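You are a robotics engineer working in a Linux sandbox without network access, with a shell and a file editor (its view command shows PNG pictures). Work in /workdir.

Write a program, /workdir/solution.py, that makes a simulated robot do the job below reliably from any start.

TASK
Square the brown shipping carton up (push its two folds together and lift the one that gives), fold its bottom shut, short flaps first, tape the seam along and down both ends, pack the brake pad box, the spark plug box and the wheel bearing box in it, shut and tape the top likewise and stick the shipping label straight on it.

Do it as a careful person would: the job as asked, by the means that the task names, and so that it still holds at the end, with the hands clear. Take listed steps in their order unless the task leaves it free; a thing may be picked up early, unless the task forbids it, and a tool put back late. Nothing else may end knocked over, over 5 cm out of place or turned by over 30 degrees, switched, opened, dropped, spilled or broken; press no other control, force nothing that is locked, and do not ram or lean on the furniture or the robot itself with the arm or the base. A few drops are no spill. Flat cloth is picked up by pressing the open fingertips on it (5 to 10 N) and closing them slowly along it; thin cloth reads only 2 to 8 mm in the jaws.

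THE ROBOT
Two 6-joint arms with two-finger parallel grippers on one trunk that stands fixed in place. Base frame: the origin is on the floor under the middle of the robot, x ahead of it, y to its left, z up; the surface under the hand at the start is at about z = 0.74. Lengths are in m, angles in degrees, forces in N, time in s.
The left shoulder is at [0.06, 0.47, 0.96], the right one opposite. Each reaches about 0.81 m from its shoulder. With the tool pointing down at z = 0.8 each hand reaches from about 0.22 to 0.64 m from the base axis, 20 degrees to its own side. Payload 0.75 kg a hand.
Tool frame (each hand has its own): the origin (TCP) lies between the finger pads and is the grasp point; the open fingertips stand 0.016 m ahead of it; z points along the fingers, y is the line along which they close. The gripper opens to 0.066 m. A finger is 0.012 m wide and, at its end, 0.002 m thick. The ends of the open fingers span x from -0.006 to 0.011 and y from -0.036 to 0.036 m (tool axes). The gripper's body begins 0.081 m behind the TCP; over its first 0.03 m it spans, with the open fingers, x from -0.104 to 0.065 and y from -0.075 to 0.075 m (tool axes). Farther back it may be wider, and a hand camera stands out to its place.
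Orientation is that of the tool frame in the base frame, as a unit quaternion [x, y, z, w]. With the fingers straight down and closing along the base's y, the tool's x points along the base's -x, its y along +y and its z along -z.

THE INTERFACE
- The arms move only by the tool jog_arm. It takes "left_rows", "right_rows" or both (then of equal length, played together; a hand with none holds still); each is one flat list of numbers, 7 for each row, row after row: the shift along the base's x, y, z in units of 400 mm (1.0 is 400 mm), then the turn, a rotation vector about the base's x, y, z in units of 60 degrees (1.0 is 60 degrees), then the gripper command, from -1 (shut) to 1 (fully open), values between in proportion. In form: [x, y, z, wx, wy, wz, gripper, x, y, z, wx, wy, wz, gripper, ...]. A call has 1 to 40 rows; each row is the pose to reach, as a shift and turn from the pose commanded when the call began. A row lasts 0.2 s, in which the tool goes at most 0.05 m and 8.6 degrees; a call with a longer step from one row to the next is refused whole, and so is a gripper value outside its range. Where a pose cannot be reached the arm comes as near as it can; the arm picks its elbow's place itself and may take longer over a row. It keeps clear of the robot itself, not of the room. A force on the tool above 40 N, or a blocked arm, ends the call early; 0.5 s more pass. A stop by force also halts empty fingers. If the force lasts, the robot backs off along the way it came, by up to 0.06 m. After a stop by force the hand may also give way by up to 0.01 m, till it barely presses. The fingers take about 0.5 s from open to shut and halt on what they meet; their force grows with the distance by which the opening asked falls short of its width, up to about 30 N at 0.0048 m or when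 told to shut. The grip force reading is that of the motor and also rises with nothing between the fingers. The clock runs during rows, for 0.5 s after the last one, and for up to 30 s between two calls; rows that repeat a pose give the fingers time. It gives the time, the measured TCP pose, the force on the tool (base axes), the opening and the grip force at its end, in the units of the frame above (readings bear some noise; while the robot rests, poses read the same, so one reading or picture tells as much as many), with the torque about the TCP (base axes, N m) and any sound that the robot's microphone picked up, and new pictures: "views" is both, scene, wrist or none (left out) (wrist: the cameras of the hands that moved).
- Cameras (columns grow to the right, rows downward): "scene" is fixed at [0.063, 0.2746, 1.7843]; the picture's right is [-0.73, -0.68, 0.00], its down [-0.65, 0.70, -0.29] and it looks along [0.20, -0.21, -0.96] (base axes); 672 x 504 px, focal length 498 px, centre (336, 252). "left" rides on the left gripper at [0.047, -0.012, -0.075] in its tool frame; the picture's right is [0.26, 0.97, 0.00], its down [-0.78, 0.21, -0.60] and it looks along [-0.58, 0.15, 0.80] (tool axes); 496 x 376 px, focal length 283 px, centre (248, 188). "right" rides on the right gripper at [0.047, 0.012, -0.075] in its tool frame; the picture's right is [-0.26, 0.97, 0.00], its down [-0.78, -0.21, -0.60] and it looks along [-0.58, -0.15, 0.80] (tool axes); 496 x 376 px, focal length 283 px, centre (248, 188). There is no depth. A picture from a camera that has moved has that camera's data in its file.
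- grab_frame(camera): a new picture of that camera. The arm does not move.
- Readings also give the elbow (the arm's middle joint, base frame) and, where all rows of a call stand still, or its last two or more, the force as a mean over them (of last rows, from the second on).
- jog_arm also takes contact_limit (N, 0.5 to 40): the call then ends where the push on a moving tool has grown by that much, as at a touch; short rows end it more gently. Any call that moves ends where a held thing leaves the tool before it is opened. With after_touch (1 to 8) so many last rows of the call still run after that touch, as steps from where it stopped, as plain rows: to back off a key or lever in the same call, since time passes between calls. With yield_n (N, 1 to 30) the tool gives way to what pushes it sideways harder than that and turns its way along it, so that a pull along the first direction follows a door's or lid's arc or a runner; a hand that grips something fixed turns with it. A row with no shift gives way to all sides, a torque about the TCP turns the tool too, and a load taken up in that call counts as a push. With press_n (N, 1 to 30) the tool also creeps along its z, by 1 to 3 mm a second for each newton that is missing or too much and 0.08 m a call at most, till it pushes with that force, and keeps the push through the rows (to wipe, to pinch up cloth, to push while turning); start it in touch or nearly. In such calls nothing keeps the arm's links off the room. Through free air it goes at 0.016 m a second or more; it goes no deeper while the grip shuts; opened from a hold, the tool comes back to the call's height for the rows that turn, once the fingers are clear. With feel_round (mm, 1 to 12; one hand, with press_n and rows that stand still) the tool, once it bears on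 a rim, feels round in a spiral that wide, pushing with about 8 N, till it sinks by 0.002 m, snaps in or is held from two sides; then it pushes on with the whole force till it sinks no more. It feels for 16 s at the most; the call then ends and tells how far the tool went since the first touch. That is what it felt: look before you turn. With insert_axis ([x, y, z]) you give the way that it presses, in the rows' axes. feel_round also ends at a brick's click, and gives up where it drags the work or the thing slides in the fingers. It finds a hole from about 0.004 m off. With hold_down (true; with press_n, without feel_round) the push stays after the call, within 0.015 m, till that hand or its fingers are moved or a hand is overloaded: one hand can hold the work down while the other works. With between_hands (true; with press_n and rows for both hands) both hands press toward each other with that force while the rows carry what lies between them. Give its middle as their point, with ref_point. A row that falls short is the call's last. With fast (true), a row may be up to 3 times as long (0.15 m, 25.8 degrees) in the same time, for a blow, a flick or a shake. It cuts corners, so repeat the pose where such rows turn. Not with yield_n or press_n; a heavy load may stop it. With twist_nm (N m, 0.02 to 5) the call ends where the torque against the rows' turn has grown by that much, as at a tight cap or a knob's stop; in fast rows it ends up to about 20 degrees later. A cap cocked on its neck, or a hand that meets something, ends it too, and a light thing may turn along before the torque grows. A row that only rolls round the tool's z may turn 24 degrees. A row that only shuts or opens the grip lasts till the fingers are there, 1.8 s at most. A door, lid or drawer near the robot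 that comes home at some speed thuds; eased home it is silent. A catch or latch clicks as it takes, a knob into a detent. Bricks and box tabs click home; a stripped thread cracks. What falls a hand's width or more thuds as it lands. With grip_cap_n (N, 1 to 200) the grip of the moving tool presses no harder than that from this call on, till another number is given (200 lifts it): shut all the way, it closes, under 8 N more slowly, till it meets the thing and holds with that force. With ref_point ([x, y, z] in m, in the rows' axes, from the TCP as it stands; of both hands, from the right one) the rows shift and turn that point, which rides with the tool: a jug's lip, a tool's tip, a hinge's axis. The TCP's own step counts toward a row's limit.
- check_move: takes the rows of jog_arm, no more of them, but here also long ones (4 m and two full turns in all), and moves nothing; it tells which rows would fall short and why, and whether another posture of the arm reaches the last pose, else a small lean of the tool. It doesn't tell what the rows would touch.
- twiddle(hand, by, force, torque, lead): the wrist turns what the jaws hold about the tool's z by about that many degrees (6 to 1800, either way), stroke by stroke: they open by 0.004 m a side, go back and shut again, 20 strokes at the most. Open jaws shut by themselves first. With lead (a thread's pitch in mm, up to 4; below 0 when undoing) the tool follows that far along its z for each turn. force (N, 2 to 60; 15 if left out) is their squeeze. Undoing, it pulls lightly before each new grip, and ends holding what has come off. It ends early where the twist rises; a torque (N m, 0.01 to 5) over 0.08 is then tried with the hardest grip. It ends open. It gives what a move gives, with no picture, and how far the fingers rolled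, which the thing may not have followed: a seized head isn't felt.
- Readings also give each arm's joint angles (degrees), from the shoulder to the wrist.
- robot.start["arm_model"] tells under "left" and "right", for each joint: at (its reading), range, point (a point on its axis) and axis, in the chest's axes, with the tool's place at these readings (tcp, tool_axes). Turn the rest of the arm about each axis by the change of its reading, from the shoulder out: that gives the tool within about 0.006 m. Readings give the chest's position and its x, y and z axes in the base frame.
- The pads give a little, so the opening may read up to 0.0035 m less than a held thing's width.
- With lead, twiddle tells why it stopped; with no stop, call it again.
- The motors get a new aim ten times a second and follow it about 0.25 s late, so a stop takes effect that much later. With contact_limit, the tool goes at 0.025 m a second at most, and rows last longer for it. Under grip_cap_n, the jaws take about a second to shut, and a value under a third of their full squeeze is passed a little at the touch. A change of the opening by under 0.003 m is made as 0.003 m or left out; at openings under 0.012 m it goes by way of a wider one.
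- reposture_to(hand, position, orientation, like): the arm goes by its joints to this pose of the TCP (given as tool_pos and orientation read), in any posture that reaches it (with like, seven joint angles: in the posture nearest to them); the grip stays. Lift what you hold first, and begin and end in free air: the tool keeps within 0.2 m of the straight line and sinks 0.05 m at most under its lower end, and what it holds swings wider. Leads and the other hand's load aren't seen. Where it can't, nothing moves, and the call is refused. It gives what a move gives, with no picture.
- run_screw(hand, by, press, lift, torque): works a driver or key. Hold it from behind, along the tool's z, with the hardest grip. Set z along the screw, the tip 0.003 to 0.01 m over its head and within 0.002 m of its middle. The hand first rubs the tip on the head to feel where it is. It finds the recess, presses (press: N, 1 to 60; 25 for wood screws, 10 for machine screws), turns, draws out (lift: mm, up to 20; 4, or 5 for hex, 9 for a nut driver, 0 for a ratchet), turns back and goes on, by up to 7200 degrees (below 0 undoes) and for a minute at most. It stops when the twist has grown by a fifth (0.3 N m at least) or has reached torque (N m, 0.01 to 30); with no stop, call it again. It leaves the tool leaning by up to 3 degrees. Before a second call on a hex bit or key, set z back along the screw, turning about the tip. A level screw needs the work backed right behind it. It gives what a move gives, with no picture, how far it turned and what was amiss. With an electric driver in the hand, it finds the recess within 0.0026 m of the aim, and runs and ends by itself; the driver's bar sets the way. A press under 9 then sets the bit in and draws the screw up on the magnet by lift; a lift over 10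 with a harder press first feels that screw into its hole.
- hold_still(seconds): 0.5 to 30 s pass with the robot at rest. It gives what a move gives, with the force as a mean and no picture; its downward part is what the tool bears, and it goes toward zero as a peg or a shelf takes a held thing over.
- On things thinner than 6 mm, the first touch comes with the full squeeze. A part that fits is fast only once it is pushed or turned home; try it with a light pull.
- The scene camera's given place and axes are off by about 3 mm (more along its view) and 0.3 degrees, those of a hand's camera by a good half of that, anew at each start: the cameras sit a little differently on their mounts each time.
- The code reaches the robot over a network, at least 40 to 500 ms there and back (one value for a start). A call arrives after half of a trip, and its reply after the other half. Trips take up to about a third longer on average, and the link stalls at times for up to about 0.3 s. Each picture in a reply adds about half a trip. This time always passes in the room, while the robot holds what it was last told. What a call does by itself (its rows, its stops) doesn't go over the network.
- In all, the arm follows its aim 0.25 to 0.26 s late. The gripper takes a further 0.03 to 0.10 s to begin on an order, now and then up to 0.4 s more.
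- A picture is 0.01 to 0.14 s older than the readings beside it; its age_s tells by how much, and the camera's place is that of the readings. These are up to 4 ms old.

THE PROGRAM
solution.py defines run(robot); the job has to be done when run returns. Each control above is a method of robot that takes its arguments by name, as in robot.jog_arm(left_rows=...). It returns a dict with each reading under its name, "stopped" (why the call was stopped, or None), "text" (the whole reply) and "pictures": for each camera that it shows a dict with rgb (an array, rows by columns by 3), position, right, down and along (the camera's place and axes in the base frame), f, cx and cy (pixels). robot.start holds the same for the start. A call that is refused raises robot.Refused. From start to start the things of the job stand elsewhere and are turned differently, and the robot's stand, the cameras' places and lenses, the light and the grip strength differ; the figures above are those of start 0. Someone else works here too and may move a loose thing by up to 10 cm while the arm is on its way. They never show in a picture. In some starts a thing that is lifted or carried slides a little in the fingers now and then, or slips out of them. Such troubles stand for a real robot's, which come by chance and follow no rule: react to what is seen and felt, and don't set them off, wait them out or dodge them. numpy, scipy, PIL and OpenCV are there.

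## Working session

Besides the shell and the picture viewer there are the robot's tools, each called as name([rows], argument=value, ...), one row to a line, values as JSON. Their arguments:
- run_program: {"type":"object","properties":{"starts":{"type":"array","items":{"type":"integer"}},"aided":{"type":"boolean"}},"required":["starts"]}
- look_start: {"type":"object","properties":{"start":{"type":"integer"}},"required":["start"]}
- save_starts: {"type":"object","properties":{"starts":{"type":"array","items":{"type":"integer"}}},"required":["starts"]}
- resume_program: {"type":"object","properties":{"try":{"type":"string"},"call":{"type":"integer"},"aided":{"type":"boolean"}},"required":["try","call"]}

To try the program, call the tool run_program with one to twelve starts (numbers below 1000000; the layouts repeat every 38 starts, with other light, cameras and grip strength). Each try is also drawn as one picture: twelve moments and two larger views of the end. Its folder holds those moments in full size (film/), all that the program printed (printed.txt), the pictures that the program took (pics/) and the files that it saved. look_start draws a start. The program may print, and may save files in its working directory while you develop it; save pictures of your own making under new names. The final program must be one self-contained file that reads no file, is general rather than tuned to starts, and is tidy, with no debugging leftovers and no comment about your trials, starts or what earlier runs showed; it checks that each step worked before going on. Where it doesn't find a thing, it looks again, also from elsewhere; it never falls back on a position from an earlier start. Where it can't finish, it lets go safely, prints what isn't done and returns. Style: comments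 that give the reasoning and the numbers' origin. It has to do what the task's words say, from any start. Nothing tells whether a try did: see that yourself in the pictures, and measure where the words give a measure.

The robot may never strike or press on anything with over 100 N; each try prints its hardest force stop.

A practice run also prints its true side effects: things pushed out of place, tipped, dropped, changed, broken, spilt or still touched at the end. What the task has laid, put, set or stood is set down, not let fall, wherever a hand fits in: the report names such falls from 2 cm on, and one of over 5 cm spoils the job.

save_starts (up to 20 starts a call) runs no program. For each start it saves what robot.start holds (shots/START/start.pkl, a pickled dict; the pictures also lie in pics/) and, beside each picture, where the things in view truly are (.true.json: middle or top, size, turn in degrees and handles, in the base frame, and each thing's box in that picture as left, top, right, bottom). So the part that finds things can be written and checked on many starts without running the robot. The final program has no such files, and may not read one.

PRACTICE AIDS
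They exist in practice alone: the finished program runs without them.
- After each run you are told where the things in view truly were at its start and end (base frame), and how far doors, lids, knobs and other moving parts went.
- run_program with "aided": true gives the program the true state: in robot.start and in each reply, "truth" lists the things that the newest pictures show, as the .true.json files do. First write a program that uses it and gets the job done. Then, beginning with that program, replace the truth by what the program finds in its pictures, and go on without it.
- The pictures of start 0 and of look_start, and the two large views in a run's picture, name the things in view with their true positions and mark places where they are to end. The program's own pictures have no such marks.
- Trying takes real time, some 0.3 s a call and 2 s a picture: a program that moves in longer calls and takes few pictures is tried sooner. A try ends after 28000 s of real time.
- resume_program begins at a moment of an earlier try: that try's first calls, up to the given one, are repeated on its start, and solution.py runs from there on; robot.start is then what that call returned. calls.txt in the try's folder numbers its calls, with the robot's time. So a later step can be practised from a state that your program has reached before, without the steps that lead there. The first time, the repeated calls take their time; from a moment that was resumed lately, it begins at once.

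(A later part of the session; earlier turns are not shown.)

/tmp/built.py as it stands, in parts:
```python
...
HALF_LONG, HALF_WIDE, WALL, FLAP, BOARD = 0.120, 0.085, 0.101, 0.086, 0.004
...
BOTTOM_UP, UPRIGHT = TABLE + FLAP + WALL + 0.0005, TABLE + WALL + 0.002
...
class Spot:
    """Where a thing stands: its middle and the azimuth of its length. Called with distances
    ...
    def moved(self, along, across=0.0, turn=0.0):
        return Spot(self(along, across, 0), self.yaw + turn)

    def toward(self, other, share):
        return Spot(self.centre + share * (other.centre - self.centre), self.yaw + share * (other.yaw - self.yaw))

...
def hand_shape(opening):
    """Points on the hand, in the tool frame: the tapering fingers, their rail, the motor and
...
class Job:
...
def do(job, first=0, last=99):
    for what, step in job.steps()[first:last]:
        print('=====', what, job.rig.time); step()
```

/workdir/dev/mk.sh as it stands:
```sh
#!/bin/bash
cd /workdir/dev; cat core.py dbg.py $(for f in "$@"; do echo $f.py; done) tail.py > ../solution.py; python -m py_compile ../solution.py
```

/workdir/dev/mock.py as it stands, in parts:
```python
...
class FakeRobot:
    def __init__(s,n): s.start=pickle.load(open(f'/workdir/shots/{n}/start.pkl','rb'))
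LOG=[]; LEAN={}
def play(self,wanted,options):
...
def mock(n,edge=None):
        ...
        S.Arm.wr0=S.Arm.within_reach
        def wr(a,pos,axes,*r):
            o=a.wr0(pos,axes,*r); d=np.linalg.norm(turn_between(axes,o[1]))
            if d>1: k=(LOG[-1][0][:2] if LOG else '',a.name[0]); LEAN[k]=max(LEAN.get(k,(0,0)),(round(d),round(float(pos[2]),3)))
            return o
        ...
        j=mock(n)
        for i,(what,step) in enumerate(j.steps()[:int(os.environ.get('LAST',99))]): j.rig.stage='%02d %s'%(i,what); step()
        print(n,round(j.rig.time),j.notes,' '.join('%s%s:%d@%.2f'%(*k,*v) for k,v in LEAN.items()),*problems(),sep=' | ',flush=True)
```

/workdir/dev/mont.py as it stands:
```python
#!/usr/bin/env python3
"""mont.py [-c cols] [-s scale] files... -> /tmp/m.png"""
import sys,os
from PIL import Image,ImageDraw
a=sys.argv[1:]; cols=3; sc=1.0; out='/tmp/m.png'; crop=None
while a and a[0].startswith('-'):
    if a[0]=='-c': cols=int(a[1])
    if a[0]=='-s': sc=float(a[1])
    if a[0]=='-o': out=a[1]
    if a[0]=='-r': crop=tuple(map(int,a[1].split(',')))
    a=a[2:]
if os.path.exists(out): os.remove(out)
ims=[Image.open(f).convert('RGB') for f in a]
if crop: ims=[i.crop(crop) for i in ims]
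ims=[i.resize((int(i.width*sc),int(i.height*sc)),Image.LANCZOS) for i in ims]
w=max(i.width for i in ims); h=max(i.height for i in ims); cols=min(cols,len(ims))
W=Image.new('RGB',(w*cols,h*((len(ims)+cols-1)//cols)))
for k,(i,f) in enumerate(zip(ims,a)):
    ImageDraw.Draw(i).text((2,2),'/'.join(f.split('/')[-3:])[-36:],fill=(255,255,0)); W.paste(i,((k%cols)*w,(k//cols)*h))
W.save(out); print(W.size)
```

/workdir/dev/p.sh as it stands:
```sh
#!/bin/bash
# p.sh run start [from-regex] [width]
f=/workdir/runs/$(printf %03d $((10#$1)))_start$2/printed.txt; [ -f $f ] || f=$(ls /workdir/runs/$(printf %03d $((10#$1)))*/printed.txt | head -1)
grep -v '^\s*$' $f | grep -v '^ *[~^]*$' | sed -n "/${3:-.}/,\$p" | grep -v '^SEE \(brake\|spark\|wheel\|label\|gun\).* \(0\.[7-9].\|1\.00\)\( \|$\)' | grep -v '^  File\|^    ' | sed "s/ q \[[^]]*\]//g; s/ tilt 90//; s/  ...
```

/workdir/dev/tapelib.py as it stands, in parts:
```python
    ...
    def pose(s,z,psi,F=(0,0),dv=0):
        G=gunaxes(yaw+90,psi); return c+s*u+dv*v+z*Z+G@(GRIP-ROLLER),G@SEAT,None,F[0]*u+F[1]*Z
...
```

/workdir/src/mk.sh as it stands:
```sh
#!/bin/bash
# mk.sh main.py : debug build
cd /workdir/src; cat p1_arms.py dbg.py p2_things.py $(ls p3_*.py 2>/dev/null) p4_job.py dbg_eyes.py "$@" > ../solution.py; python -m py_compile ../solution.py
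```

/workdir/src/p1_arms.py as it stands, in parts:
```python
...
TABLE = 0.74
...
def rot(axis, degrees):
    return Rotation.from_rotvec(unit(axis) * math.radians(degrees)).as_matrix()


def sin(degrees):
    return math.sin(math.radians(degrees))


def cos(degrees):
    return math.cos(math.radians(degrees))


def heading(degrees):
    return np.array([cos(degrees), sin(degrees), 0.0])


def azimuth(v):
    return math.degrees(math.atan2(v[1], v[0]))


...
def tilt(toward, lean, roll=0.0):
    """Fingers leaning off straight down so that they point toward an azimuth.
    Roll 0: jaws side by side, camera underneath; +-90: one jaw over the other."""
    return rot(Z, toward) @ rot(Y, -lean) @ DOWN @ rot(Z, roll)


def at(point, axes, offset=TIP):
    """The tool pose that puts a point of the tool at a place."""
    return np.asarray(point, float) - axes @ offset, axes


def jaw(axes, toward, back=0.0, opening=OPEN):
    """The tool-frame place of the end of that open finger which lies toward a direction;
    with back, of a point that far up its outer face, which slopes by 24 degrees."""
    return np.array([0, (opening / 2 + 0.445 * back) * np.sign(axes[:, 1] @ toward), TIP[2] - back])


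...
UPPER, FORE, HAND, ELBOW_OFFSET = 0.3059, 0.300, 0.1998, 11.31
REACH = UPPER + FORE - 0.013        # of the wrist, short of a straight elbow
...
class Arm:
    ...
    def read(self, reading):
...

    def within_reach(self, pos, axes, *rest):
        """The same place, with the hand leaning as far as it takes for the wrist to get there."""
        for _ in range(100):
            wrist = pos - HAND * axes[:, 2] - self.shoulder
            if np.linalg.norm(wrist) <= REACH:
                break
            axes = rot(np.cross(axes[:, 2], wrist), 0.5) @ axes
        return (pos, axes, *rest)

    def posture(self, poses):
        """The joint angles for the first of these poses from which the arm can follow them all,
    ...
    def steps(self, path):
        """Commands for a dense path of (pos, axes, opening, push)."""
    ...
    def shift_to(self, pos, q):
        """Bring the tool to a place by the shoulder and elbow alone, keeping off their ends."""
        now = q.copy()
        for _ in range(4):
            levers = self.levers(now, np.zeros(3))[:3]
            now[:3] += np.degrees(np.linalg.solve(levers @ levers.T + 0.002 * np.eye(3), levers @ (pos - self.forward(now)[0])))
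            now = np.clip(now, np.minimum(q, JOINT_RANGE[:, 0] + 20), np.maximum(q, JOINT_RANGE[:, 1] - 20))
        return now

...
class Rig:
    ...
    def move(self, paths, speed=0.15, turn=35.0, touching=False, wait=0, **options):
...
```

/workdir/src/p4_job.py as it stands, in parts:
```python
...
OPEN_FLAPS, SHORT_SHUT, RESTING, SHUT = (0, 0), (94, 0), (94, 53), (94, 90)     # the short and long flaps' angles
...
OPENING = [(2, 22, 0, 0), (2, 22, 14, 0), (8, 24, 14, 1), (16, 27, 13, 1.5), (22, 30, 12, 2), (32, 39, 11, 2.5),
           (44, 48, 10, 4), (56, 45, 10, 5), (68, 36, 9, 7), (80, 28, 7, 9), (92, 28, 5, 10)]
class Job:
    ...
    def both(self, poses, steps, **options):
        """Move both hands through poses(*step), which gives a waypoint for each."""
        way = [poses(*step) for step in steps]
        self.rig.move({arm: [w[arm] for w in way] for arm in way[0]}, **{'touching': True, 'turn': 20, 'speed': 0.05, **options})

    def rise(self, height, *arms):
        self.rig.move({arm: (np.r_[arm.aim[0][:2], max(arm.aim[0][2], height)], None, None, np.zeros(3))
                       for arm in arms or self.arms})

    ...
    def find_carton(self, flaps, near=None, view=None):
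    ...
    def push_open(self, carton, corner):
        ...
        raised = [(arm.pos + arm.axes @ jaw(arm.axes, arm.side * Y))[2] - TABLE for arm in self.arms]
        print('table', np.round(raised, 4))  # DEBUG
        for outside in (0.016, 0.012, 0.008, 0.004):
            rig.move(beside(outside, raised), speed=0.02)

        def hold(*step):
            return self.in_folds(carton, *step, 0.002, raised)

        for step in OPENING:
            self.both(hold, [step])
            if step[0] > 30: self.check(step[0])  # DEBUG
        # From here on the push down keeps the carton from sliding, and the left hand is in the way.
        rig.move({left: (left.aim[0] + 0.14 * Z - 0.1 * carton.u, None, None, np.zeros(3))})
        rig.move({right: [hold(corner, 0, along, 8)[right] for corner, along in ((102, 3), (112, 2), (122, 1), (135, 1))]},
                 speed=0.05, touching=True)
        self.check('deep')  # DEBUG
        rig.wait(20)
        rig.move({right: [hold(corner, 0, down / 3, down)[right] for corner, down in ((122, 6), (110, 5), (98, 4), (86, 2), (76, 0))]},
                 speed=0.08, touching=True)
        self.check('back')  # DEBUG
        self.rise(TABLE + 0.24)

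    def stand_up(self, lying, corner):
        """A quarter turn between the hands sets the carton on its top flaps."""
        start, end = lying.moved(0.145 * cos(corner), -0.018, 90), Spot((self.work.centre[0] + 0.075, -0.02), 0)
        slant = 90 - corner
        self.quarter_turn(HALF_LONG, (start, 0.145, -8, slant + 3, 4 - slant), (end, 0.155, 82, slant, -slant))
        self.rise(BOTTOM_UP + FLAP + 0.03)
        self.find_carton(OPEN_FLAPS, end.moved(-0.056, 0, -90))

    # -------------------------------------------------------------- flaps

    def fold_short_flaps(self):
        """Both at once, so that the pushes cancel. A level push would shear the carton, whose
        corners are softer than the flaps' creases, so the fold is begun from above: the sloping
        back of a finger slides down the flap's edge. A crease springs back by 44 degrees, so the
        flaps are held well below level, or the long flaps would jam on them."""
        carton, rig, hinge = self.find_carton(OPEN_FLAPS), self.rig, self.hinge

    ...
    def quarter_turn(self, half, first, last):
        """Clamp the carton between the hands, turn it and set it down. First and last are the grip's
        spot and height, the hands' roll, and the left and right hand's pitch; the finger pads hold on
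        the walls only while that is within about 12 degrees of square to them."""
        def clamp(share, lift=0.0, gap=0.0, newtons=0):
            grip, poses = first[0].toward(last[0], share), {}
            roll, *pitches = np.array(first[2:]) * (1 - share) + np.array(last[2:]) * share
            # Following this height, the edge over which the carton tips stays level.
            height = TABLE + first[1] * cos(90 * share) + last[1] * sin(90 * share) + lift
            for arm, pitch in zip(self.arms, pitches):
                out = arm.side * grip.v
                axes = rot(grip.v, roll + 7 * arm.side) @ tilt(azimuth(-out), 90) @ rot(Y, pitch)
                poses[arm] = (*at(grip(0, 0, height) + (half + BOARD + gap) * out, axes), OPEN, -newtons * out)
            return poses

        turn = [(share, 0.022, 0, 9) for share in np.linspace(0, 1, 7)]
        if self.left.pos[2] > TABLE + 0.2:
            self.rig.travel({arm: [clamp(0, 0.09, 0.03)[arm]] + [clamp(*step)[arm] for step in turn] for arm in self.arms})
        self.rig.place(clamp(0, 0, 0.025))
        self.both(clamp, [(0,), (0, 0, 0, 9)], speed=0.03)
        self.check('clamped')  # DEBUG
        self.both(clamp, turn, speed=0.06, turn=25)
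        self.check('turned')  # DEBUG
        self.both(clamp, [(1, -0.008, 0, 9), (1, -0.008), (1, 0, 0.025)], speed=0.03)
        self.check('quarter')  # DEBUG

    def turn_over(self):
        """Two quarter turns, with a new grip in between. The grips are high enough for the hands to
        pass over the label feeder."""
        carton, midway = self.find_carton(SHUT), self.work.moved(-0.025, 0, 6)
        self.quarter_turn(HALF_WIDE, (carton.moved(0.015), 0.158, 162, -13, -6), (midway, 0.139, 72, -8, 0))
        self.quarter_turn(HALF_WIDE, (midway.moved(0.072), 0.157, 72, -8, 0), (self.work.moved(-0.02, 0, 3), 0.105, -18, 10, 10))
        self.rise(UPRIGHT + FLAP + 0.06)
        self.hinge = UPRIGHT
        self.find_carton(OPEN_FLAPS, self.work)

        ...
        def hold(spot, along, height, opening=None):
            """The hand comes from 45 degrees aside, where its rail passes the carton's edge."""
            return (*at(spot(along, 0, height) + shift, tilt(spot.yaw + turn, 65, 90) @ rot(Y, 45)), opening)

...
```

```bash
cd /workdir
dev/p.sh 76 14 | head -40; cat runs/076*/calls.txt | sed -n 1,60p | cut -c1-110
```

```text
===== square the carton up 0.0
SEE lying (0.4183,0.1028,-89.9) 0.96 err 10 -2 0 corner 4.7 true None
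goal (0.3933,0.1028,-89.9)
SEE lying (0.4004,0.1035,-91.5) 0.97 err 10 -3 0 corner 4.8 true None
table [-0.0003 0.0015]
-- 32 l lag [1 2 1] F [2 11 3] r lag [4 -6 1] F [0 -9 1]
 t 59.4 ang 31.7 [0.39, 0.082, 0.742] yaw -92.0 tilt 0 {} 
-- 44 l lag [1 3 1] F [-2 12 3] r lag [5 -6 1] F [-1 -8 2]
 t 60.9 ang 43.6 [0.391, 0.057, 0.742] yaw -93.0 tilt 0 {} 
-- 56 l lag [3 7 -1] F [4 7 -2] r lag [4 -2 7] F [-4 -14 1]
 t 62.8 ang 52.7 [0.388, 0.06, 0.742] yaw -92.0 tilt 0 {} 
-- 68 l lag [1 6 -2] F [-2 11 -1] r lag [4 1 6] F [-4 -14 6]
 t 64.5 ang 63.9 [0.389, 0.06, 0.742] yaw -92.0 tilt 0 {} 
-- 80 l lag [-2 3 -3] F [-2 9 2] r lag [3 1 4] F [-6 -13 12]
 t 66.3 ang 76.2 [0.389, 0.06, 0.742] yaw -92.0 tilt 0 {} 
-- 92 l lag [-3 0 -3] F [4 6 3] r lag [3 -2 1] F [-4 -9 13]
 t 68.1 ang 89.4 [0.39, 0.06, 0.742] yaw -92.0 tilt 0 {} 
-- deep l lag [0 0 0] F [-1 1 -4] r lag [-1 2 -2] F [1 0 19]
 t 73.7 ang 135.0 [0.389, 0.049, 0.742] yaw -92.0 tilt 0 {} 
-- back l lag [0 0 -1] F [0 0 -3] r lag [2 -5 -6] F [2 4 5]
 t 98.1 ang 85.5 [0.382, 0.027, 0.743] yaw -91.0 tilt 1 {} 
SEE lying (0.3927,0.0228,-91.6) 0.95 err 12 -4 0 corner 86.5 true None
-- clamped l lag [1 1 0] F [-3 13 2] r lag [-5 2 -1] F [-1 -12 3]
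 t 120.8 ang 86.6 [0.383, 0.027, 0.742] yaw -90.0 tilt 0 {} 
-- turned l lag [10 11 0] F [-5 9 2] r lag [7 -8 -2] F [-4 -8 3]
 t 127.1 ang 46.0 [0.304, 0.058, 0.869] yaw -78.0 tilt 68 {} 
-- quarter l lag [1 1 3] F [5 -2 -4] r lag [1 0 3] F [4 2 -5]
 t 130.6 ang 65.1 [0.284, 0.01, 0.876] yaw -77.0 {} 
SEE carton (0.3827,-0.0119,-77.2) 0.80 corner 65.5 true None {}
===== turn it 145.8
SEE carton (0.3827,-0.0119,-77.3) 0.81 corner 65.5 true None {}
SEE carton (0.3517,0.0020,-23.0) 0.73 corner 73.0 true None {}
===== fold the bottoms short flaps 174.9
SEE carton (0.3518,0.0021,-23.0) 0.74 corner 73.1 true None {}
-- plough l lag [0 0 -4] F [-6 8 3] r lag [4 -6 -11] F [7 7 8]
 t 196.7 ang 80.5 [0.301, -0.072, 0.876] yaw -24.0 {back bot: -4, front bot: -5, left bot: 37, right bot: 33} 
-- shut l lag [8 0 2] F [-4 -4 7] r lag [-9 6 -7] F [0 -6 4]
 t 200.0 ang 84.4 [0.304, -0.076, 0.876] yaw -25.0 {front bot: -4, front top: 3, left bot: 54, right bot: 39} 
-- deep l lag [1 -1 0] F [0 5 2] r lag [-1 2 -2] F [3 7 4]
 t 203.4 ang 87.4 [0.311, -0.078, 0.876] yaw -25.0 {left bot: 156, right bot: 153} 
1 8.0 s jog_arm
2 8.2 s grab_frame
3 9.8 s grab_frame
4 17.9 s jog_arm
5 19.4 s jog_arm
6 20.2 s jog_arm
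7 21.1 s jog_arm
8 22.0 s jog_arm
9 23.9 s jog_arm
10 26.4 s jog_arm
11 27.9 s jog_arm
12 34.5 s jog_arm
13 34.6 s grab_frame
14 41.5 s jog_arm
15 43.6 s jog_arm
16 44.5 s jog_arm
17 46.7 s jog_arm
18 48.4 s jog_arm
19 49.7 s jog_arm
20 50.8 s jog_arm
21 51.9 s jog_arm
22 52.7 s jog_arm
23 54.4 s jog_arm
24 55.5 s jog_arm
25 56.8 s jog_arm
26 58.1 s jog_arm
27 59.4 s jog_arm
28 59.5 s grab_frame
29 60.9 s jog_arm
30 61.1 s grab_frame
31 62.8 s jog_arm
32 63.0 s grab_frame
33 64.5 s jog_arm
34 64.7 s grab_frame
35 66.3 s jog_arm
36 66.5 s grab_frame
37 68.1 s jog_arm
38 68.2 s grab_frame
39 70.2 s jog_arm
40 73.7 s jog_arm
41 73.8 s grab_frame
42 94.6 s hold_still
43 98.1 s jog_arm
44 98.3 s grab_frame
45 99.5 s jog_arm
46 106.1 s jog_arm
47 106.2 s grab_frame
48 115.6 s jog_arm
49 117.1 s jog_arm
50 118.5 s jog_arm
51 120.8 s jog_arm
52 121.0 s grab_frame
53 127.1 s jog_arm
54 127.2 s grab_frame
55 130.6 s jog_arm
56 130.8 s grab_frame
57 132.6 s jog_arm
58 141.6 s jog_arm
59 145.8 s jog_arm
60 146.0 s grab_frame
```

```bash
cd /workdir; cat > /tmp/s1.py <<'EOF'
import sys; sys.path.insert(0,'/workdir/dev')
from mock import *
j=mock(0)
def poses(arm,lying,r0,cross,endx=0.425):
    start,end=lying.moved(0,-0.012,90),Spot((endx,-0.0),0)
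    first,last=(start,0.145,r0,3,4),(end,0.152,r0+90,0,0)
    def clamp(share,lift=0,gap=0):
        grip=first[0].toward(last[0],share); roll,*p=np.array(first[2:])*(1-share)+np.array(last[2:])*share
        h=TABLE+first[1]*cos(90*share)+last[1]*sin(90*share)+lift; out=arm.side*grip.v
        axes=rot(grip.v,roll+cross)@tilt(azimuth(-out),90)@rot(Y,p[arm.side<0])
        return at(grip(0,0,h)+(0.124+gap)*out,axes)
    return [clamp(0,0.09,0.03),clamp(0,0,0.025)]+[clamp(s,0.022) for s in np.linspace(0,1,7)]+[clamp(1,0,0.025),clamp(1,0.14,0.025)]
for arm in j.arms:
  for r0 in (-90,-60,-45,-30,0,30,45,60,90,150,180,210):
    res=[]
    for x,y,yaw in ((0.35,0.1,-90),(0.35,0,-90),(0.35,-0.08,-90),(0.45,0.1,-90),(0.45,-0.08,-90),(0.35,0.02,-103),(0.35,0.02,-77),(0.45,0.02,-103),(0.45,0.02,-77)):
        P=poses(arm,Spot((x,y),yaw),r0,0); q,room=arm.posture(P); res.append('%3d%s'%(room,'+' if q[4]>0 else '-'))
    print(arm.name,r0,*res,np.round(q).astype(int))
EOF
python /tmp/s1.py
```

```text
left -90  15-  20-  22-  16-  22-  16-  15-  15-  22- [-19  17 132  60 -73  63]
left -60  17-  22-  22-  17-  22-  18-  17-  16-  22- [-18  16 132  61 -71  32]
left -45  17-  22-  22-  18-  22-  18-  19-  16-  22- [-18  15 131  62 -70  16]
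left -30  18-  22-  22-  18-  22-  18-  19-  15-  22- [-18  15 131  63 -70   0]
left 0   9+  22-  22-  24+  22-  23+  20-  21+  22- [-18  16 130  66 -71 -31]
left 30  30+  30+  30+  30+  26+  30+  29+  20+  30+ [ -17   16  129 -113   72  118]
left 45  30+  30+  30+  30+  26+  30+  30+  20+  30+ [ -17   17  128 -112   73  103]
left 60  30+  30+  30+  29+  25+  30+  30+  19+  30+ [ -17   18  128 -112   74   88]
left 90  30+  30+  30+  28+  24+  29+  30+  18+  30+ [ -16   19  128 -113   76   59]
left 150  30+  30+  30+  27+  23+  28+  29+  17+  30+ [ -17   20  129 -116   78    2]
left 180  30+   7-  11-  12-  22-  12-  28+  11-   8- [-18  20 130  62 -78 153]
left 210  12-  17-  22-  13-  22-  13-  12-  12-  20- [-18  19 131  60 -77 124]
right -90  22-  20-  16-  22-  18-  18-  20-  22-  19- [ 16  37  91 -86 -85 -39]
right -60  22-  22-  18-  22-  20-  21-  21-  22-  20- [ 16  37  91 -88 -84  -7]
right -45  22-  22-  19-  22-  20-  22-  22-  22-  21- [ 16  37  90 -89 -84   8]
right -30  22-  22-  20-  22-  20-  22-  22-  22-   8+ [  16   37   89   90   84 -156]
right 0  22-  22-  20-  22-  24+  22-  22-  22-  20+ [  16   38   87   88   86 -124]
right 30  30+  30+  30+  25+  30+  30+  30+  30+  19+ [ 15  39  84  87  88 -94]
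right 45  30+  30+  30+  25+  30+  30+  30+  30+  18+ [ 15  40  83  87  89 -78]
right 60  30+  30+  30+  24+  29+  30+  29+  30+  18+ [ 15  41  83  88  90 -63]
right 90  30+  30+  30+  23+  28+  30+  28+  30+  16+ [ 15  42  82  89  91 -34]
right 150  29+  30+  30+  22+  26+  30+  26+  30+   8- [  15   42   85  -87  -92 -157]
right 180  11-   7-  30+  22-  13-  30+  14-   9-  14- [  16   41   87  -85  -91 -128]
right 210  22-  16-  12-  22-  14-  13-  15-  22-  15- [ 16  40  89 -84 -89 -99]
```

```bash
cd /workdir; python - <<'EOF'
import re
p='src/p4_job.py'; s=open(p).read()
a=s.index('    def stand_up('); b=s.index('    # -------------------------------------------------------------- flaps')
s=s[:a]+'''    def stand_up(self, lying, corner):
        """A quarter turn between the hands sets the carton on its top flaps. The jaws lie aslant on
        the walls, which keeps the open carton from shearing."""
        start, end = lying.moved(0.1 * cos(corner), -0.012, 90), Spot((self.work.centre[0] + 0.07, 0), 0)
        self.quarter_turn(HALF_LONG, (start, 0.143, 30, 36, 4, 4), (end, 0.149, 120, 126, -4, -4))
        self.rise(BOTTOM_UP + FLAP + 0.03)
        self.find_carton(OPEN_FLAPS, end.moved(-0.054, 0, -90))

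'''+s[b:]
s=s.replace('''spot and height, the hands' roll, and the left and right hand's pitch; the finger pads hold on
        the walls only while that is within about 12 degrees of square to them."""''','''spot and height, the left and right hand's roll, and their pitches; the finger pads hold on
        the walls only while they are within about 12 degrees of square to them."""''')
s=s.replace('''            roll, *pitches = np.array(first[2:]) * (1 - share) + np.array(last[2:]) * share
''','''            rolls, pitches = np.reshape(np.array(first[2:]) * (1 - share) + np.array(last[2:]) * share, (2, 2))
''')
s=s.replace('''            for arm, pitch in zip(self.arms, pitches):
                out = arm.side * grip.v
                axes = rot(grip.v, roll + 7 * arm.side) @''','''            for arm, roll, pitch in zip(self.arms, rolls, pitches):
                out = arm.side * grip.v
                axes = rot(grip.v, roll) @''')
s=s.replace("0.158, 162, -13, -6), (midway, 0.139, 72, -8, 0))","0.158, 169, 155, -13, -6), (midway, 0.139, 79, 65, -8, 0))")
s=s.replace("0.157, 72, -8, 0), (self.work.moved(-0.02, 0, 3), 0.105, -18, 10, 10))","0.157, 79, 65, -8, 0), (self.work.moved(-0.02, 0, 3), 0.105, -11, -25, 10, 10))")
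open(p,'w').write(s)
p='dev/mock.py'; s=open(p).read()
s=s.replace("LOG=[]; LEAN={}","    def reposture_to(s,**k): raise RuntimeError('reposture')\nLOG=[]; LEAN={}")
s=s.replace("j.rig.stage='%02d %s'%(i,what); step()","\n            j.rig.stage='%02d %s'%(i,what)\n            try: step()\n            except Exception as e: j.notes.append('EXC %d %r'%(i,e)); break")
open(p,'w').write(s)
EOF
(LAST=1 python dev/mock.py $(seq 0 18) > /tmp/m0.txt 2>&1 &  LAST=1 python dev/mock.py $(seq 19 37) > /tmp/m1.txt 2>&1; wait); cat /tmp/m0.txt /tmp/m1.txt | sed 's/00he carton up//g' | cut -c1-220
```

```text
0 | 138 | ['slide', 'cost 0.014'] | r:3@1.04 | /441 L room -152 j4@296, plat 0.000@294
1 | 133 | ['slide', 'cost 0.000'] |  | /418 L near 0.000 label@352
2 | 136 | ['slide', 'cost 0.006'] | 00r:12@0.88 | /434 R near 0.002 wheel@165
3 | 159 | ['slide', 'slide', 'cost 0.009'] | r:1@1.06
4 | 111 | ['cost 0.009'] |  | /332 L near 0.000 label@259
5 | 111 | ['cost 0.001'] | 
6 | 137 | ['slide', 'cost 0.006'] | 00r:9@0.88
7 | 133 | ['slide', 'cost 0.000'] |  | /418 L near 0.001 label@345
8 | 135 | ['slide', 'cost 0.000'] | 00r:5@0.88
9 | 137 | ['slide', 'cost 0.003'] | 00r:4@0.88
10 | 134 | ['slide', 'cost 0.000'] |  | /424 L near 0.000 label@358 | /424 R room -152 j4@278, plat 0.000@276
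11 | 135 | ['slide', 'cost 0.000'] | 00r:9@0.88 | /426 L near 0.001 label@353
12 | 136 | ['slide', 'cost 0.000'] | 00r:8@0.88
13 | 138 | ['slide', 'cost 0.008'] | 00r:16@0.88
14 | 134 | ['slide', 'cost 0.000'] |  | /421 L near 0.006 label@353
15 | 134 | ['slide', 'cost 0.000'] | r:4@1.04 | /424 L near 0.006 label@356
16 | 136 | ['slide', 'cost 0.000'] | 00r:3@0.88
17 | 158 | ['slide', 'slide', 'cost 0.006'] | 
18 | 133 | ['slide', 'cost 0.000'] |  | /418 L near 0.006 label@350
19 | 135 | ['slide', 'cost 0.003'] |  | /426 L near 0.002 spark@157
20 | 112 | ['cost 0.002'] |  | /336 L near 0.000 label@263
21 | 133 | ['slide', 'cost 0.000'] |  | /418 L near 0.006 label@350
22 | 136 | ['slide', 'cost 0.000'] | 00r:8@0.88
23 | 137 | ['slide', 'cost 0.003'] | 00r:12@0.88
24 | 136 | ['slide', 'cost 0.003'] |  | /430 L near 0.000 label@364
25 | 112 | ['cost 0.002'] |  | /336 L near 0.001 label@263
26 | 135 | ['slide', 'cost 0.000'] | 00r:4@0.88
27 | 133 | ['slide', 'cost 0.000'] |  | /417 L near 0.000 label@344
28 | 112 | ['cost 0.001'] | 
29 | 134 | ['slide', 'cost 0.000'] | 00r:8@0.88
30 | 134 | ['slide', 'cost 0.000'] | 00r:3@0.88
31 | 134 | ['slide', 'cost 0.000'] | 
32 | 134 | ['slide', 'cost 0.000'] |  | /420 L near 0.001 label@347 | /420 R near 0.005 wheel@153
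33 | 138 | ['slide', 'cost 0.010'] | 00r:15@0.88
34 | 112 | ['cost 0.000'] | 
35 | 112 | ['cost 0.009'] |  | /336 L near 0.001 brake@70 | /336 R near 0.002 wheel@70
36 | 135 | ['slide', 'cost 0.002'] | 00r:3@0.88
37 | 136 | ['slide', 'cost 0.000'] | 00r:8@0.88
```

```bash
cd /workdir; cat > /tmp/d4.py <<'EOF'
import sys; sys.path.insert(0,'/workdir/dev')
from mock import *
n,k,a,b=int(sys.argv[1]),int(sys.argv[2]),int(sys.argv[3]),int(sys.argv[4]); st=int(sys.argv[5]) if len(sys.argv)>5 else 0
j=mock(n)
for i,(what,step) in enumerate(j.steps()[:st+1]):
    j.rig.stage='%02d %s'%(i,what); step()
L=[l for l in LOG if l[0][:2]=='%02d'%st]
for i in range(a,min(b,len(L)),max(1,(b-a)//14)):
    r=L[i][1][k]; H=hand_shape(r[3]); P=r[0]+H@r[1].T; m=P[:,2].argmin()
    print(i,np.round(r[0],3),np.round(r[2]).astype(int),'low %.3f'%(P[m,2]-TABLE),np.round(H[m],3))
EOF
python /tmp/d4.py 0 0 286 300; python /tmp/d4.py 1 0 300 380
```

```text
286 [0.238 0.51  1.044] [ -2 -65 145  15  60 -12] low 0.282 [ 0.009 -0.036  0.016]
287 [0.239 0.502 1.042] [ -5 -68 148  17  56 -13] low 0.280 [ 0.009 -0.036  0.016]
288 [0.241 0.494 1.04 ] [ -9 -72 151  19  53 -14] low 0.279 [ 0.009 -0.036  0.016]
289 [0.243 0.486 1.038] [-12 -75 154  20  49 -16] low 0.278 [ 0.009 -0.036  0.016]
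290 [0.245 0.478 1.037] [-14 -77 157  22  46 -17] low 0.275 [ 0.062 -0.025 -0.065]
291 [0.248 0.47  1.044] [-16 -80 158  24  42 -18] low 0.275 [ 0.062 -0.025 -0.065]
292 [0.25  0.463 1.062] [-18 -82 158  25  38 -19] low 0.285 [ 0.062 -0.025 -0.065]
293 [-0.144  0.583  1.075] [106   7 158  98 124 -80] low 0.177 [ 0.032 -0.032 -0.225]
294 [-0.136  0.593  0.95 ] [103  50 158  83 124 -94] low 0.052 [-0.032 -0.032 -0.225]
295 [-0.131  0.527  0.969] [ 113   50  158   68  124 -108] low 0.055 [-0.032 -0.032 -0.225]
296 [0.033 0.315 1.039] [ -41  -74  150  137  278 -151] low 0.268 [0.009 0.036 0.016]
297 [0.032 0.361 1.126] [ 156  -64  126   42  124 -132] low 0.355 [0.009 0.036 0.016]
298 [0.091 0.361 1.137] [-24 -42 116 -31 122   2] low 0.365 [-0.006  0.036  0.016]
299 [0.102 0.381 1.16 ] [-24 -34 108 -26 133  -1] low 0.390 [-0.006  0.036  0.016]
300 [0.336 0.152 0.974] [-25  13 135  66 -72 -59] low 0.172 [ 0.062  0.025 -0.065]
305 [0.336 0.148 0.906] [-25  27 134  62 -77 -47] low 0.104 [ 0.062  0.025 -0.065]
310 [0.339 0.127 0.884] [-29  32 131  58 -77 -45] low 0.082 [ 0.062  0.025 -0.065]
315 [0.34  0.122 0.895] [-30  30 131  58 -76 -46] low 0.093 [ 0.062  0.025 -0.065]
320 [0.353 0.125 0.939] [-28  24 129  62 -74 -70] low 0.131 [ 0.025  0.075 -0.081]
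325 [0.37  0.129 0.963] [-25  22 125  65 -74 -93] low 0.145 [ 0.025  0.075 -0.081]
330 [0.386 0.133 0.966] [ -24   23  122   67  -75 -114] low 0.148 [ 0.025  0.075 -0.106]
335 [0.403 0.136 0.948] [ -22   27  119   68  -76 -132] low 0.130 [-0.025  0.075 -0.081]
340 [0.419 0.139 0.912] [ -21   34  115   70  -76 -149] low 0.097 [-0.025  0.075 -0.081]
345 [0.419 0.139 0.882] [ -21   39  114   69  -77 -145] low 0.067 [-0.025  0.075 -0.081]
350 [0.419 0.149 0.885] [ -19   38  115   70  -78 -145] low 0.070 [-0.025  0.075 -0.081]
355 [0.419 0.164 0.941] [ -17   28  118   74  -77 -153] low 0.126 [-0.025  0.075 -0.081]
360 [0.416 0.172 1.044] [ -17   11  118   77  -70 -167] low 0.230 [-0.025  0.075 -0.081]
365 [0.398 0.207 1.045] [ -17   -3  132   70  -56 -152] low 0.238 [-0.025  0.075 -0.081]
370 [0.381 0.243 1.047] [ -18  -16  142   64  -41 -138] low 0.250 [-0.025  0.075 -0.081]
375 [0.364 0.279 1.048] [ -20  -27  148   57  -27 -123] low 0.252 [ 0.025  0.075 -0.081]
```

```bash
cd /workdir; python - <<'EOF'
p='src/p4_job.py'; s=open(p).read()
s=s.replace("lying.moved(0.1 * cos(corner), -0.012, 90), Spot((self.work.centre[0] + 0.07, 0), 0)","lying.moved(0.1 * cos(corner), -0.021, 90), Spot((self.work.centre[0] + 0.07, -0.025), 0)")
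s=s.replace("(start, 0.143, 30, 36, 4, 4), (end, 0.149, 120, 126, -4, -4)","(start, 0.145, 32, 36, 5, 4), (end, 0.161, 122, 126, -5, -4)")
s=s.replace('''        rig.move({right: [hold(corner, 0, along, 8)[right] for corner, along in ((102, 3), (112, 2), (122, 1), (135, 1))]},
                 speed=0.05, touching=True)
''','''        lean_on([(102, 3, 8), (112, 2, 8), (122, 1, 8), (135, 1, 8)], 0.05)
''')
s=s.replace('''        rig.move({right: [hold(corner, 0, down / 3, down)[right] for corner, down in ((122, 6), (110, 5), (98, 4), (86, 2), (76, 0))]},
                 speed=0.08, touching=True)
''','''        lean_on([(122, 2, 6), (110, 2, 5), (98, 1, 4), (86, 1, 2), (76, 0, 0)], 0.08)
''')
s=s.replace('''        for step in OPENING:
            self.both(hold, [step])
''','''        def lean_on(steps, speed):
            poses = [hold(corner, 0, *newtons)[right] for corner, *newtons in steps]
            rig.move({right: [right.within_reach(*pose, about=jaw(pose[1], carton.u)) for pose in poses]}, speed=speed, touching=True)

        for step in OPENING:
            self.both(hold, [step])
''')
open(p,'w').write(s)
p='src/p1_arms.py'; s=open(p).read()
s=s.replace('''    def within_reach(self, pos, axes, *rest):
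        """The same place, with the hand leaning as far as it takes for the wrist to get there."""
        for _ in range(100):
            wrist = pos - HAND * axes[:, 2] - self.shoulder
            if np.linalg.norm(wrist) <= REACH:
                break
            axes = rot(np.cross(axes[:, 2], wrist), 0.5) @ axes
        return (pos, axes, *rest)
''','''    def within_reach(self, pos, axes, *rest, about=np.zeros(3)):
        """The same pose, with the hand leaning about one of its points till the wrist can get there."""
        for _ in range(100):
            wrist = pos - HAND * axes[:, 2] - self.shoulder
            if np.linalg.norm(wrist) <= REACH:
                break
            pos, axes = at(pos + axes @ about, rot(np.cross(axes[:, 2], wrist), 0.5) @ axes, about)
        return (pos, axes, *rest)
''')
s=s.replace('''        """Bring the tool to a place by the shoulder and elbow alone, keeping off their ends."""
        now = q.copy()
        for _ in range(4):
''','''        """Bring the tool to a place by the shoulder and elbow alone, keeping off their ends and
        keeping the wrist from over the shoulder, where the arm would whirl round."""
        now = q.copy()
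        for _ in range(6):
            pos = pos + max(0, 0.09 - UPPER * sin(now[1] + ELBOW_OFFSET) - FORE * sin(now[1] + now[2])) * heading(now[0])
''')
open(p,'w').write(s)
p='dev/mock.py'; s=open(p).read()
s=s.replace("def wr(a,pos,axes,*r):\n            o=a.wr0(pos,axes,*r)","def wr(a,pos,axes,*r,**kw):\n            o=a.wr0(pos,axes,*r,**kw)")
open(p,'w').write(s)
EOF
cat > dev/mockall.sh <<'EOF'
#!/bin/bash
cd /workdir; (python dev/mock.py $(seq 0 18) > /tmp/m0.txt 2>&1 & sleep 2; python dev/mock.py $(seq 19 37) > /tmp/m1.txt 2>&1; wait)
cat /tmp/m0.txt /tmp/m1.txt | sed -E "s/\| ([0-9]{2})[a-z' ]{6,14}\//| \1\//g; s/'//g; s/cost 0.0//" | cut -c1-${1:-200}
EOF
chmod +x dev/mockall.sh; LAST=2 dev/mockall.sh | grep -E 'near|room|plat|EXC|carton|hands|Error'
```

```text
2 | 163 | [slide, 06] | 00r:10@0.88 | 00/433 R near 0.002 wheel@165
4 | 138 | [09] |  | 00/331 L near 0.003 label@65
19 | 162 | [slide, 03] | 01r:2@1.06 | 00/424 L near 0.002 spark@157
25 | 139 | [02] |  | 00/335 L near 0.002 spark@66
32 | 160 | [slide, 00] |  | 00/419 R near 0.005 wheel@153
35 | 139 | [09] |  | 00/335 L near 0.001 brake@70 | 00/335 R near 0.002 wheel@70
```

```bash
cd /workdir; cat > /tmp/main.py <<'EOF'

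@guarded
def run(robot):
    j = Job(robot); do(j)
EOF
src/mk.sh /tmp/main.py
```

```text
(no output)
```

run_program(starts=[14,7], aided=true)

```text
start 14: the program ran to its end; ended at 365 s after 152 calls; force stops 0; side effects: sp gun is still touched; picture: runs/077_start14/film.png
truly, at the start (base frame, m): brown shipping carton middle [0.408, 0.105, 0.742], turned -90.0 degrees; brake pad box middle [0.298, 0.289, 0.755], turned -132.0 degrees; brown shipping carton inside top [0.363, 0.105, 0.828], turned -90.0 degrees; spark plug box middle [0.37, 0.435, 0.752], turned 118.0 degrees; wheel bearing box middle [0.273, -0.29, 0.752], turned -84.0 degrees; shipping label middle [0.493, 0.355, 0.815], turned -90.0 degrees; brown shipping carton back bottom flap middle [0.314, -0.065, 0.752], turned to 0.0 degrees (shut 90.0, open 0.0); label feeder middle [0.519, 0.355, 0.777], turned -90.0 degrees; brown shipping carton back wall middle [0.408, -0.065, 0.752], turned to 178.0 degrees (shut 90.0, open 0.0); brown shipping carton front bottom flap middle [0.314, 0.105, 0.742], turned to 0.0 degrees (shut 90.0, open 0.0); brown shipping carton left bottom flap middle [0.318, 0.14, 0.749], turned to 0.0 degrees (shut 90.0, open 0.0); brown shipping carton left wall middle [0.408, 0.14, 0.749], turned to 2.0 degrees (shut 90.0, open 0.0); brown shipping carton back top flap middle [0.502, -0.065, 0.752], turned to 0.0 degrees (shut 90.0, open 0.0); brown shipping carton front top flap middle [0.502, 0.105, 0.742], turned to 0.0 degrees (shut 90.0, open 0.0); brown shipping carton left top flap middle [0.498, 0.14, 0.749], turned to 0.0 degrees (shut 90.0, open 0.0); red tape gun middle [0.432, -0.331, 0.769], turned 10.0 degrees
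truly, at the end (base frame, m): brown shipping carton middle [0.328, -0.075, 0.876], turned -24.0 degrees; brake pad box middle [0.298, 0.289, 0.755], turned -132.0 degrees; brown shipping carton inside top [0.364, 0.004, 0.921], turned -24.0 degrees; spark plug box middle [0.37, 0.435, 0.752], turned 118.0 degrees; wheel bearing box middle [0.273, -0.29, 0.752], turned -84.0 degrees; shipping label middle [0.493, 0.355, 0.815], turned -90.0 degrees; red tape gun middle [0.481, -0.043, 1.147], turned 66.0 degrees; brown shipping carton back bottom flap middle [0.391, 0.049, 0.953], turned to 52.5 degrees (shut 90.0, open 0.0); brown shipping carton front bottom flap middle [0.342, -0.044, 0.953], turned to 53.4 degrees (shut 90.0, open 0.0); brown shipping carton right bottom flap middle [0.439, -0.029, 0.921], turned to 93.4 degrees (shut 90.0, open 0.0); brown shipping carton left bottom flap middle [0.294, 0.034, 0.919], turned to 95.4 degrees (shut 90.0, open 0.0); brown shipping carton back wall middle [0.405, 0.08, 0.876], turned to 92.1 degrees (shut 90.0, open 0.0); brown shipping carton left wall middle [0.255, 0.053, 0.876], turned to 87.9 degrees (shut 90.0, open 0.0); brown shipping carton right top flap middle [0.477, -0.048, 0.787], turned to -0.0 degrees (shut 90.0, open 0.0); brown shipping carton front top flap middle [0.328, -0.074, 0.783], turned to 1.9 degrees (shut 90.0, open 0.0)
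truly, parts that move: brown shipping carton back bottom flap turns from 90 (shut) to 0 (open) degrees: 0 at the start, -3 to 88.8 on the way, 52.5 at the end; brown shipping carton back wall turns from 90 (shut) to 0 (open) degrees: 178 at the start, 45 to 178 on the way, 92.1 at the end; brown shipping carton front bottom flap turns from 90 (shut) to 0 (open) degrees: 0 at the start, -4.3 to 90.4 on the way, 53.4 at the end; brown shipping carton left bottom flap turns from 90 (shut) to 0 (open) degrees: 0 at the start, 0 to 156.1 on the way, 95.4 at the end; brown shipping carton left wall turns from 90 (shut) to 0 (open) degrees: 2 at the start, 2 to 135 on the way, 87.9 at the end; brown shipping carton back top flap turns from 90 (shut) to 0 (open) degrees: 0 at the start, 0 to 7.9 on the way, 2.2 at the end; brown shipping carton front top flap turns from 90 (shut) to 0 (open) degrees: 0 at the start, -1.6 to 2.3 on the way, 1.9 at the end; brown shipping carton left top flap turns from 90 (shut) to 0 (open) degrees: 0 at the start, 0 to 0 on the way, 0 at the end

start 7: the program ran to its end; ended at 165 s after 64 calls; force stops 0; side effects: none; picture: runs/077_start7/film.png
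truly, at the start (base frame, m): brown shipping carton middle [0.458, 0.055, 0.742], turned -90.0 degrees; brake pad box middle [0.442, 0.303, 0.755], turned 40.0 degrees; brown shipping carton inside top [0.413, 0.055, 0.828], turned -90.0 degrees; spark plug box middle [0.332, 0.224, 0.752], turned 38.0 degrees; wheel bearing box middle [0.323, -0.34, 0.752], turned -84.0 degrees; shipping label middle [0.543, 0.305, 0.815], turned -90.0 degrees; brown shipping carton back bottom flap middle [0.364, -0.115, 0.752], turned to 0.0 degrees (shut 90.0, open 0.0); brown shipping carton back wall middle [0.458, -0.115, 0.752], turned to 178.0 degrees (shut 90.0, open 0.0); brown shipping carton front bottom flap middle [0.364, 0.055, 0.742], turned to 0.0 degrees (shut 90.0, open 0.0); brown shipping carton left bottom flap middle [0.368, 0.09, 0.749], turned to 0.0 degrees (shut 90.0, open 0.0); brown shipping carton left wall middle [0.458, 0.09, 0.749], turned to 2.0 degrees (shut 90.0, open 0.0); brown shipping carton back top flap middle [0.552, -0.115, 0.752], turned to 0.0 degrees (shut 90.0, open 0.0); label feeder middle [0.569, 0.305, 0.777], turned -90.0 degrees; brown shipping carton left top flap middle [0.548, 0.09, 0.749], turned to 0.0 degrees (shut 90.0, open 0.0); brown shipping carton front top flap middle [0.552, 0.055, 0.742], turned to 0.0 degrees (shut 90.0, open 0.0); red tape gun middle [0.482, -0.381, 0.769], turned 10.0 degrees
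truly, at the end (base frame, m): brown shipping carton middle [0.429, 0.082, 0.754], turned -93.0 degrees; brake pad box middle [0.442, 0.303, 0.755], turned 40.0 degrees; brown shipping carton inside top [0.384, 0.074, 0.841], turned -93.0 degrees; spark plug box middle [0.332, 0.224, 0.752], turned 38.0 degrees; wheel bearing box middle [0.323, -0.34, 0.752], turned -84.0 degrees; shipping label middle [0.543, 0.305, 0.815], turned -90.0 degrees; red tape gun middle [0.482, -0.381, 0.769], turned 10.0 degrees
truly, parts that move: brown shipping carton back bottom flap turns from 90 (shut) to 0 (open) degrees: 0 at the start, 0 to 0.1 on the way, 0.1 at the end; brown shipping carton back wall turns from 90 (shut) to 0 (open) degrees: 178 at the start, 89.4 to 178 on the way, 154.5 at the end; brown shipping carton front bottom flap turns from 90 (shut) to 0 (open) degrees: 0 at the start, 0 to 1.3 on the way, 1.3 at the end; brown shipping carton left bottom flap turns from 90 (shut) to 0 (open) degrees: 0 at the start, 0 to 0 on the way, 0 at the end; brown shipping carton left wall turns from 90 (shut) to 0 (open) degrees: 2 at the start, 2 to 90.6 on the way, 25.5 at the end; brown shipping carton back top flap turns from 90 (shut) to 0 (open) degrees: 0 at the start, 0 to 0 on the way, 0 at the end; brown shipping carton left top flap turns from 90 (shut) to 0 (open) degrees: 0 at the start, 0 to 0 on the way, 0 at the end; brown shipping carton front top flap turns from 90 (shut) to 0 (open) degrees: 0 at the start, 0 to 1.1 on the way, 1.1 at the end
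```

```bash
cd /workdir; dev/p.sh 77 14 'lying.*86\|clamped' | grep -v '^-- (\|^ t .*front bot: [0-9][0-9]' | head -40; echo; dev/p.sh 77 7 | head -50
```

```text
-- clamped l lag [-3 -1 -2] F [-2 12 2] r lag [-1 0 0] F [-1 -12 1]
 t 123.4 ang 87.0 [0.382, 0.027, 0.742] yaw -90.0 tilt 0 {} 
-- turned l lag [-4 -5 1] F [-5 14 0] r lag [0 -1 -3] F [-4 -12 3]
 t 129.6 ang 101.6 [0.284, -0.042, 0.918] yaw -91.0 tilt 91 {} 
-- quarter l lag [-2 0 0] F [5 -2 -5] r lag [0 0 2] F [4 1 -4]
 t 133.1 ang 95.9 [0.284, -0.031, 0.876] yaw -92.0 {} 
SEE carton (0.3842,-0.0288,-91.7) 0.80 corner 95.0 true None {}
===== turn it 148.5
SEE carton (0.3842,-0.0289,-91.7) 0.80 corner 95.0 true None {}
SEE carton (0.3784,-0.0104,-21.7) 0.76 corner 81.4 true None {}
SEE carton (0.3608,-0.0057,-21.5) 0.74 corner 73.2 true None {}
===== fold the bottoms short flaps 211.7
SEE carton (0.3608,-0.0056,-21.5) 0.74 corner 73.2 true None {}
-- plough l lag [-1 0 -2] F [-6 8 2] r lag [4 -7 -11] F [8 7 7]
 t 233.3 ang 81.6 [0.313, -0.082, 0.876] yaw -23.0 {back bot: -3, front bot: -4, left bot: 38, right bot: 34} 
-- shut l lag [8 0 2] F [-4 -4 8] r lag [-10 5 -8] F [1 -4 4]
 t 236.7 ang 84.4 [0.315, -0.087, 0.876] yaw -23.0 {front bot: -4, front top: 2, left bot: 54, right bot: 41} 
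-- deep l lag [-1 -1 0] F [0 7 2] r lag [-3 3 -1] F [4 7 2]
 t 240.1 ang 87.4 [0.324, -0.09, 0.876] yaw -23.0 {left bot: 156, right bot: 153} 
-- short done l lag [0 0 0] F [-4 10 -4] r lag [0 0 0] F [1 1 -2]
 t 258.9 ang 87.7 [0.321, -0.087, 0.876] yaw -24.0 {left bot: 102, right bot: 102} 
===== fold the bottoms long flaps 258.9
SEE carton (0.3714,-0.0123,-23.9) 0.80 corner 87.6 true None {}
 t 282.5 ang 87.7 [0.324, -0.083, 0.876] yaw -24.0 {back bot: 6, front bot: 6, left bot: 98, right bot: 98} 
-- long done l lag [0 0 0] F [0 -1 -2] r lag [0 0 0] F [0 1 -3]
===== tape the bottom 311.8
SEE carton (0.3781,-0.0007,-24.2) 0.89 corner 88.0 true None {}
close [-18. 6. -8.] [1.1 -4.7 -1.8] 0.81
 r lag [1 1 1] F [2 0 -1]
width 0.022
-- hover | rol 61 -2 85 | lag 0 0 0 | F 4 9 0 | psi 0 TRUE 75 26 77 psi 0 | box -12 -2 w21.8 
roller 0.0083 0.0264 0.32
Traceback (most recent call last):
<run_path>.Trouble: the guns roller is not where it should be

===== square the carton up 0.0
SEE spark (0.3244,0.2227,40.4) 0.63 err -8 -1 2 
SEE lying (0.4517,0.0538,-89.6) 0.92 err -6 -1 0 corner 2.7 true None
goal (0.4267,0.0418,-89.6)
SEE lying (0.4335,0.0469,-90.1) 0.88 err -6 -1 -0 corner 2.6 true None
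table [-0.0001 -0.0024]
-- 32 l lag [1 -1 2] F [0 11 2] r lag [1 -3 1] F [-2 -11 2]
 t 65.0 ang 32.5 [0.44, 0.024, 0.742] yaw -91.0 tilt 0 {} 
-- 44 l lag [1 -2 3] F [-5 14 3] r lag [1 -4 0] F [0 -8 4]
 t 67.3 ang 44.9 [0.44, 0.0, 0.742] yaw -91.0 tilt 0 {} 
-- 56 l lag [2 2 2] F [3 8 -2] r lag [1 2 5] F [-6 -14 3]
 t 69.6 ang 54.8 [0.439, -0.001, 0.742] yaw -91.0 tilt 0 {} 
-- 68 l lag [-2 3 -2] F [0 10 0] r lag [-1 2 5] F [-5 -13 6]
 t 71.9 ang 66.9 [0.439, -0.001, 0.742] yaw -91.0 tilt 0 {} 
-- 80 l lag [-3 3 -4] F [-1 8 1] r lag [-2 5 4] F [-3 -11 8]
 t 74.2 ang 78.2 [0.439, -0.001, 0.742] yaw -91.0 tilt 0 {} 
-- 92 l lag [-4 1 -5] F [3 5 4] r lag [-3 3 3] F [-2 -9 11]
 t 76.5 ang 90.6 [0.439, -0.001, 0.742] yaw -91.0 tilt 0 {} 
-- deep l lag [0 -1 -1] F [0 -1 -3] r lag [6 4 20] F [-8 -10 0]
 t 82.7 ang 25.5 [0.429, 0.082, 0.754] yaw -93.0 tilt 6 {} 
-- back l lag [0 -1 -1] F [1 0 -4] r lag [-1 0 2] F [6 5 -1]
 t 107.9 ang 25.5 [0.429, 0.082, 0.754] yaw -93.0 tilt 6 {} 
SEE lying (0.4275,0.0832,-93.5) 0.75 err -2 1 -0 corner 25.0 true None
-- clamped l lag [17 17 -3] F [-2 2 1] r lag [11 -14 -3] F [-2 -2 1]
 t 136.7 ang 25.5 [0.429, 0.082, 0.754] yaw -93.0 tilt 6 {} 
-- turned l lag [17 16 -4] F [0 0 2] r lag [15 -16 -1] F [-5 -1 2]
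 t 143.3 ang 25.5 [0.429, 0.082, 0.754] yaw -93.0 tilt 6 {} 
-- quarter l lag [0 0 -1] F [4 -3 -4] r lag [0 -1 0] F [4 2 -5]
 t 147.5 ang 25.5 [0.429, 0.082, 0.754] yaw -93.0 tilt 6 {} 
REMARK 156.7 ["right hand out of reach, approached as far as the arm can: row 27 (row 27: the arm cant take that pose from this posture; short by 0.009 m and 2.0 degrees)"]
SEE carton (0.3762,0.0329,-93.4) 0.28 corner 89.5 true None {}
Traceback (most recent call last):
<run_path>.Trouble: the carton does not stand as it should
```

```bash
cd /workdir; sed -n 34,46p runs/077_start7/calls.txt | tr '\n' ';'; ls runs/077_start7/film runs/077_start14/*.jpg | tr '\n' ' '; python dev/mont.py -c 2 -s 1 runs/077_start14/fit11.jpg runs/077_start14/fit10.jpg 2>&1 | tail -1
```

```text
34 71.9 s jog_arm;35 72.3 s grab_frame;36 74.2 s jog_arm;37 74.6 s grab_frame;38 76.5 s jog_arm;39 76.9 s grab_frame;40 79.2 s jog_arm;41 82.7 s jog_arm;42 83.1 s grab_frame;43 104.2 s hold_still;44 107.9 s jog_arm;45 108.3 s grab_frame;46 109.8 s jog_arm;runs/077_start14/fit01.jpg runs/077_start14/fit02.jpg runs/077_start14/fit03.jpg runs/077_start14/fit04.jpg runs/077_start14/fit05.jpg runs/077_start14/fit06.jpg runs/077_start14/fit07.jpg runs/077_start14/fit08.jpg runs/077_start14/fit09.jpg runs/077_start14/fit10.jpg runs/077_start14/fit11.jpg runs/077_start14/fit12.jpg  runs/077_start7/film: 00_0s.png 01_8s.png 02_29s.png 03_44s.png 04_62s.png 05_70s.png 06_75s.png 07_83s.png 08_116s.png 09_133s.png 10_148s.png 11_165s.png (992, 376)
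```

```bash
cd /workdir; python dev/mont.py -c 2 -s 1 runs/077_start14/fit12.jpg runs/077_start14/fit07.jpg; cp /tmp/m.png /tmp/m2.png; python dev/mont.py -c 2 -s 0.8 runs/077_start7/film/06_75s.png runs/077_start7/film/07_83s.png
```

```text
(992, 376)
(1024, 320)
```

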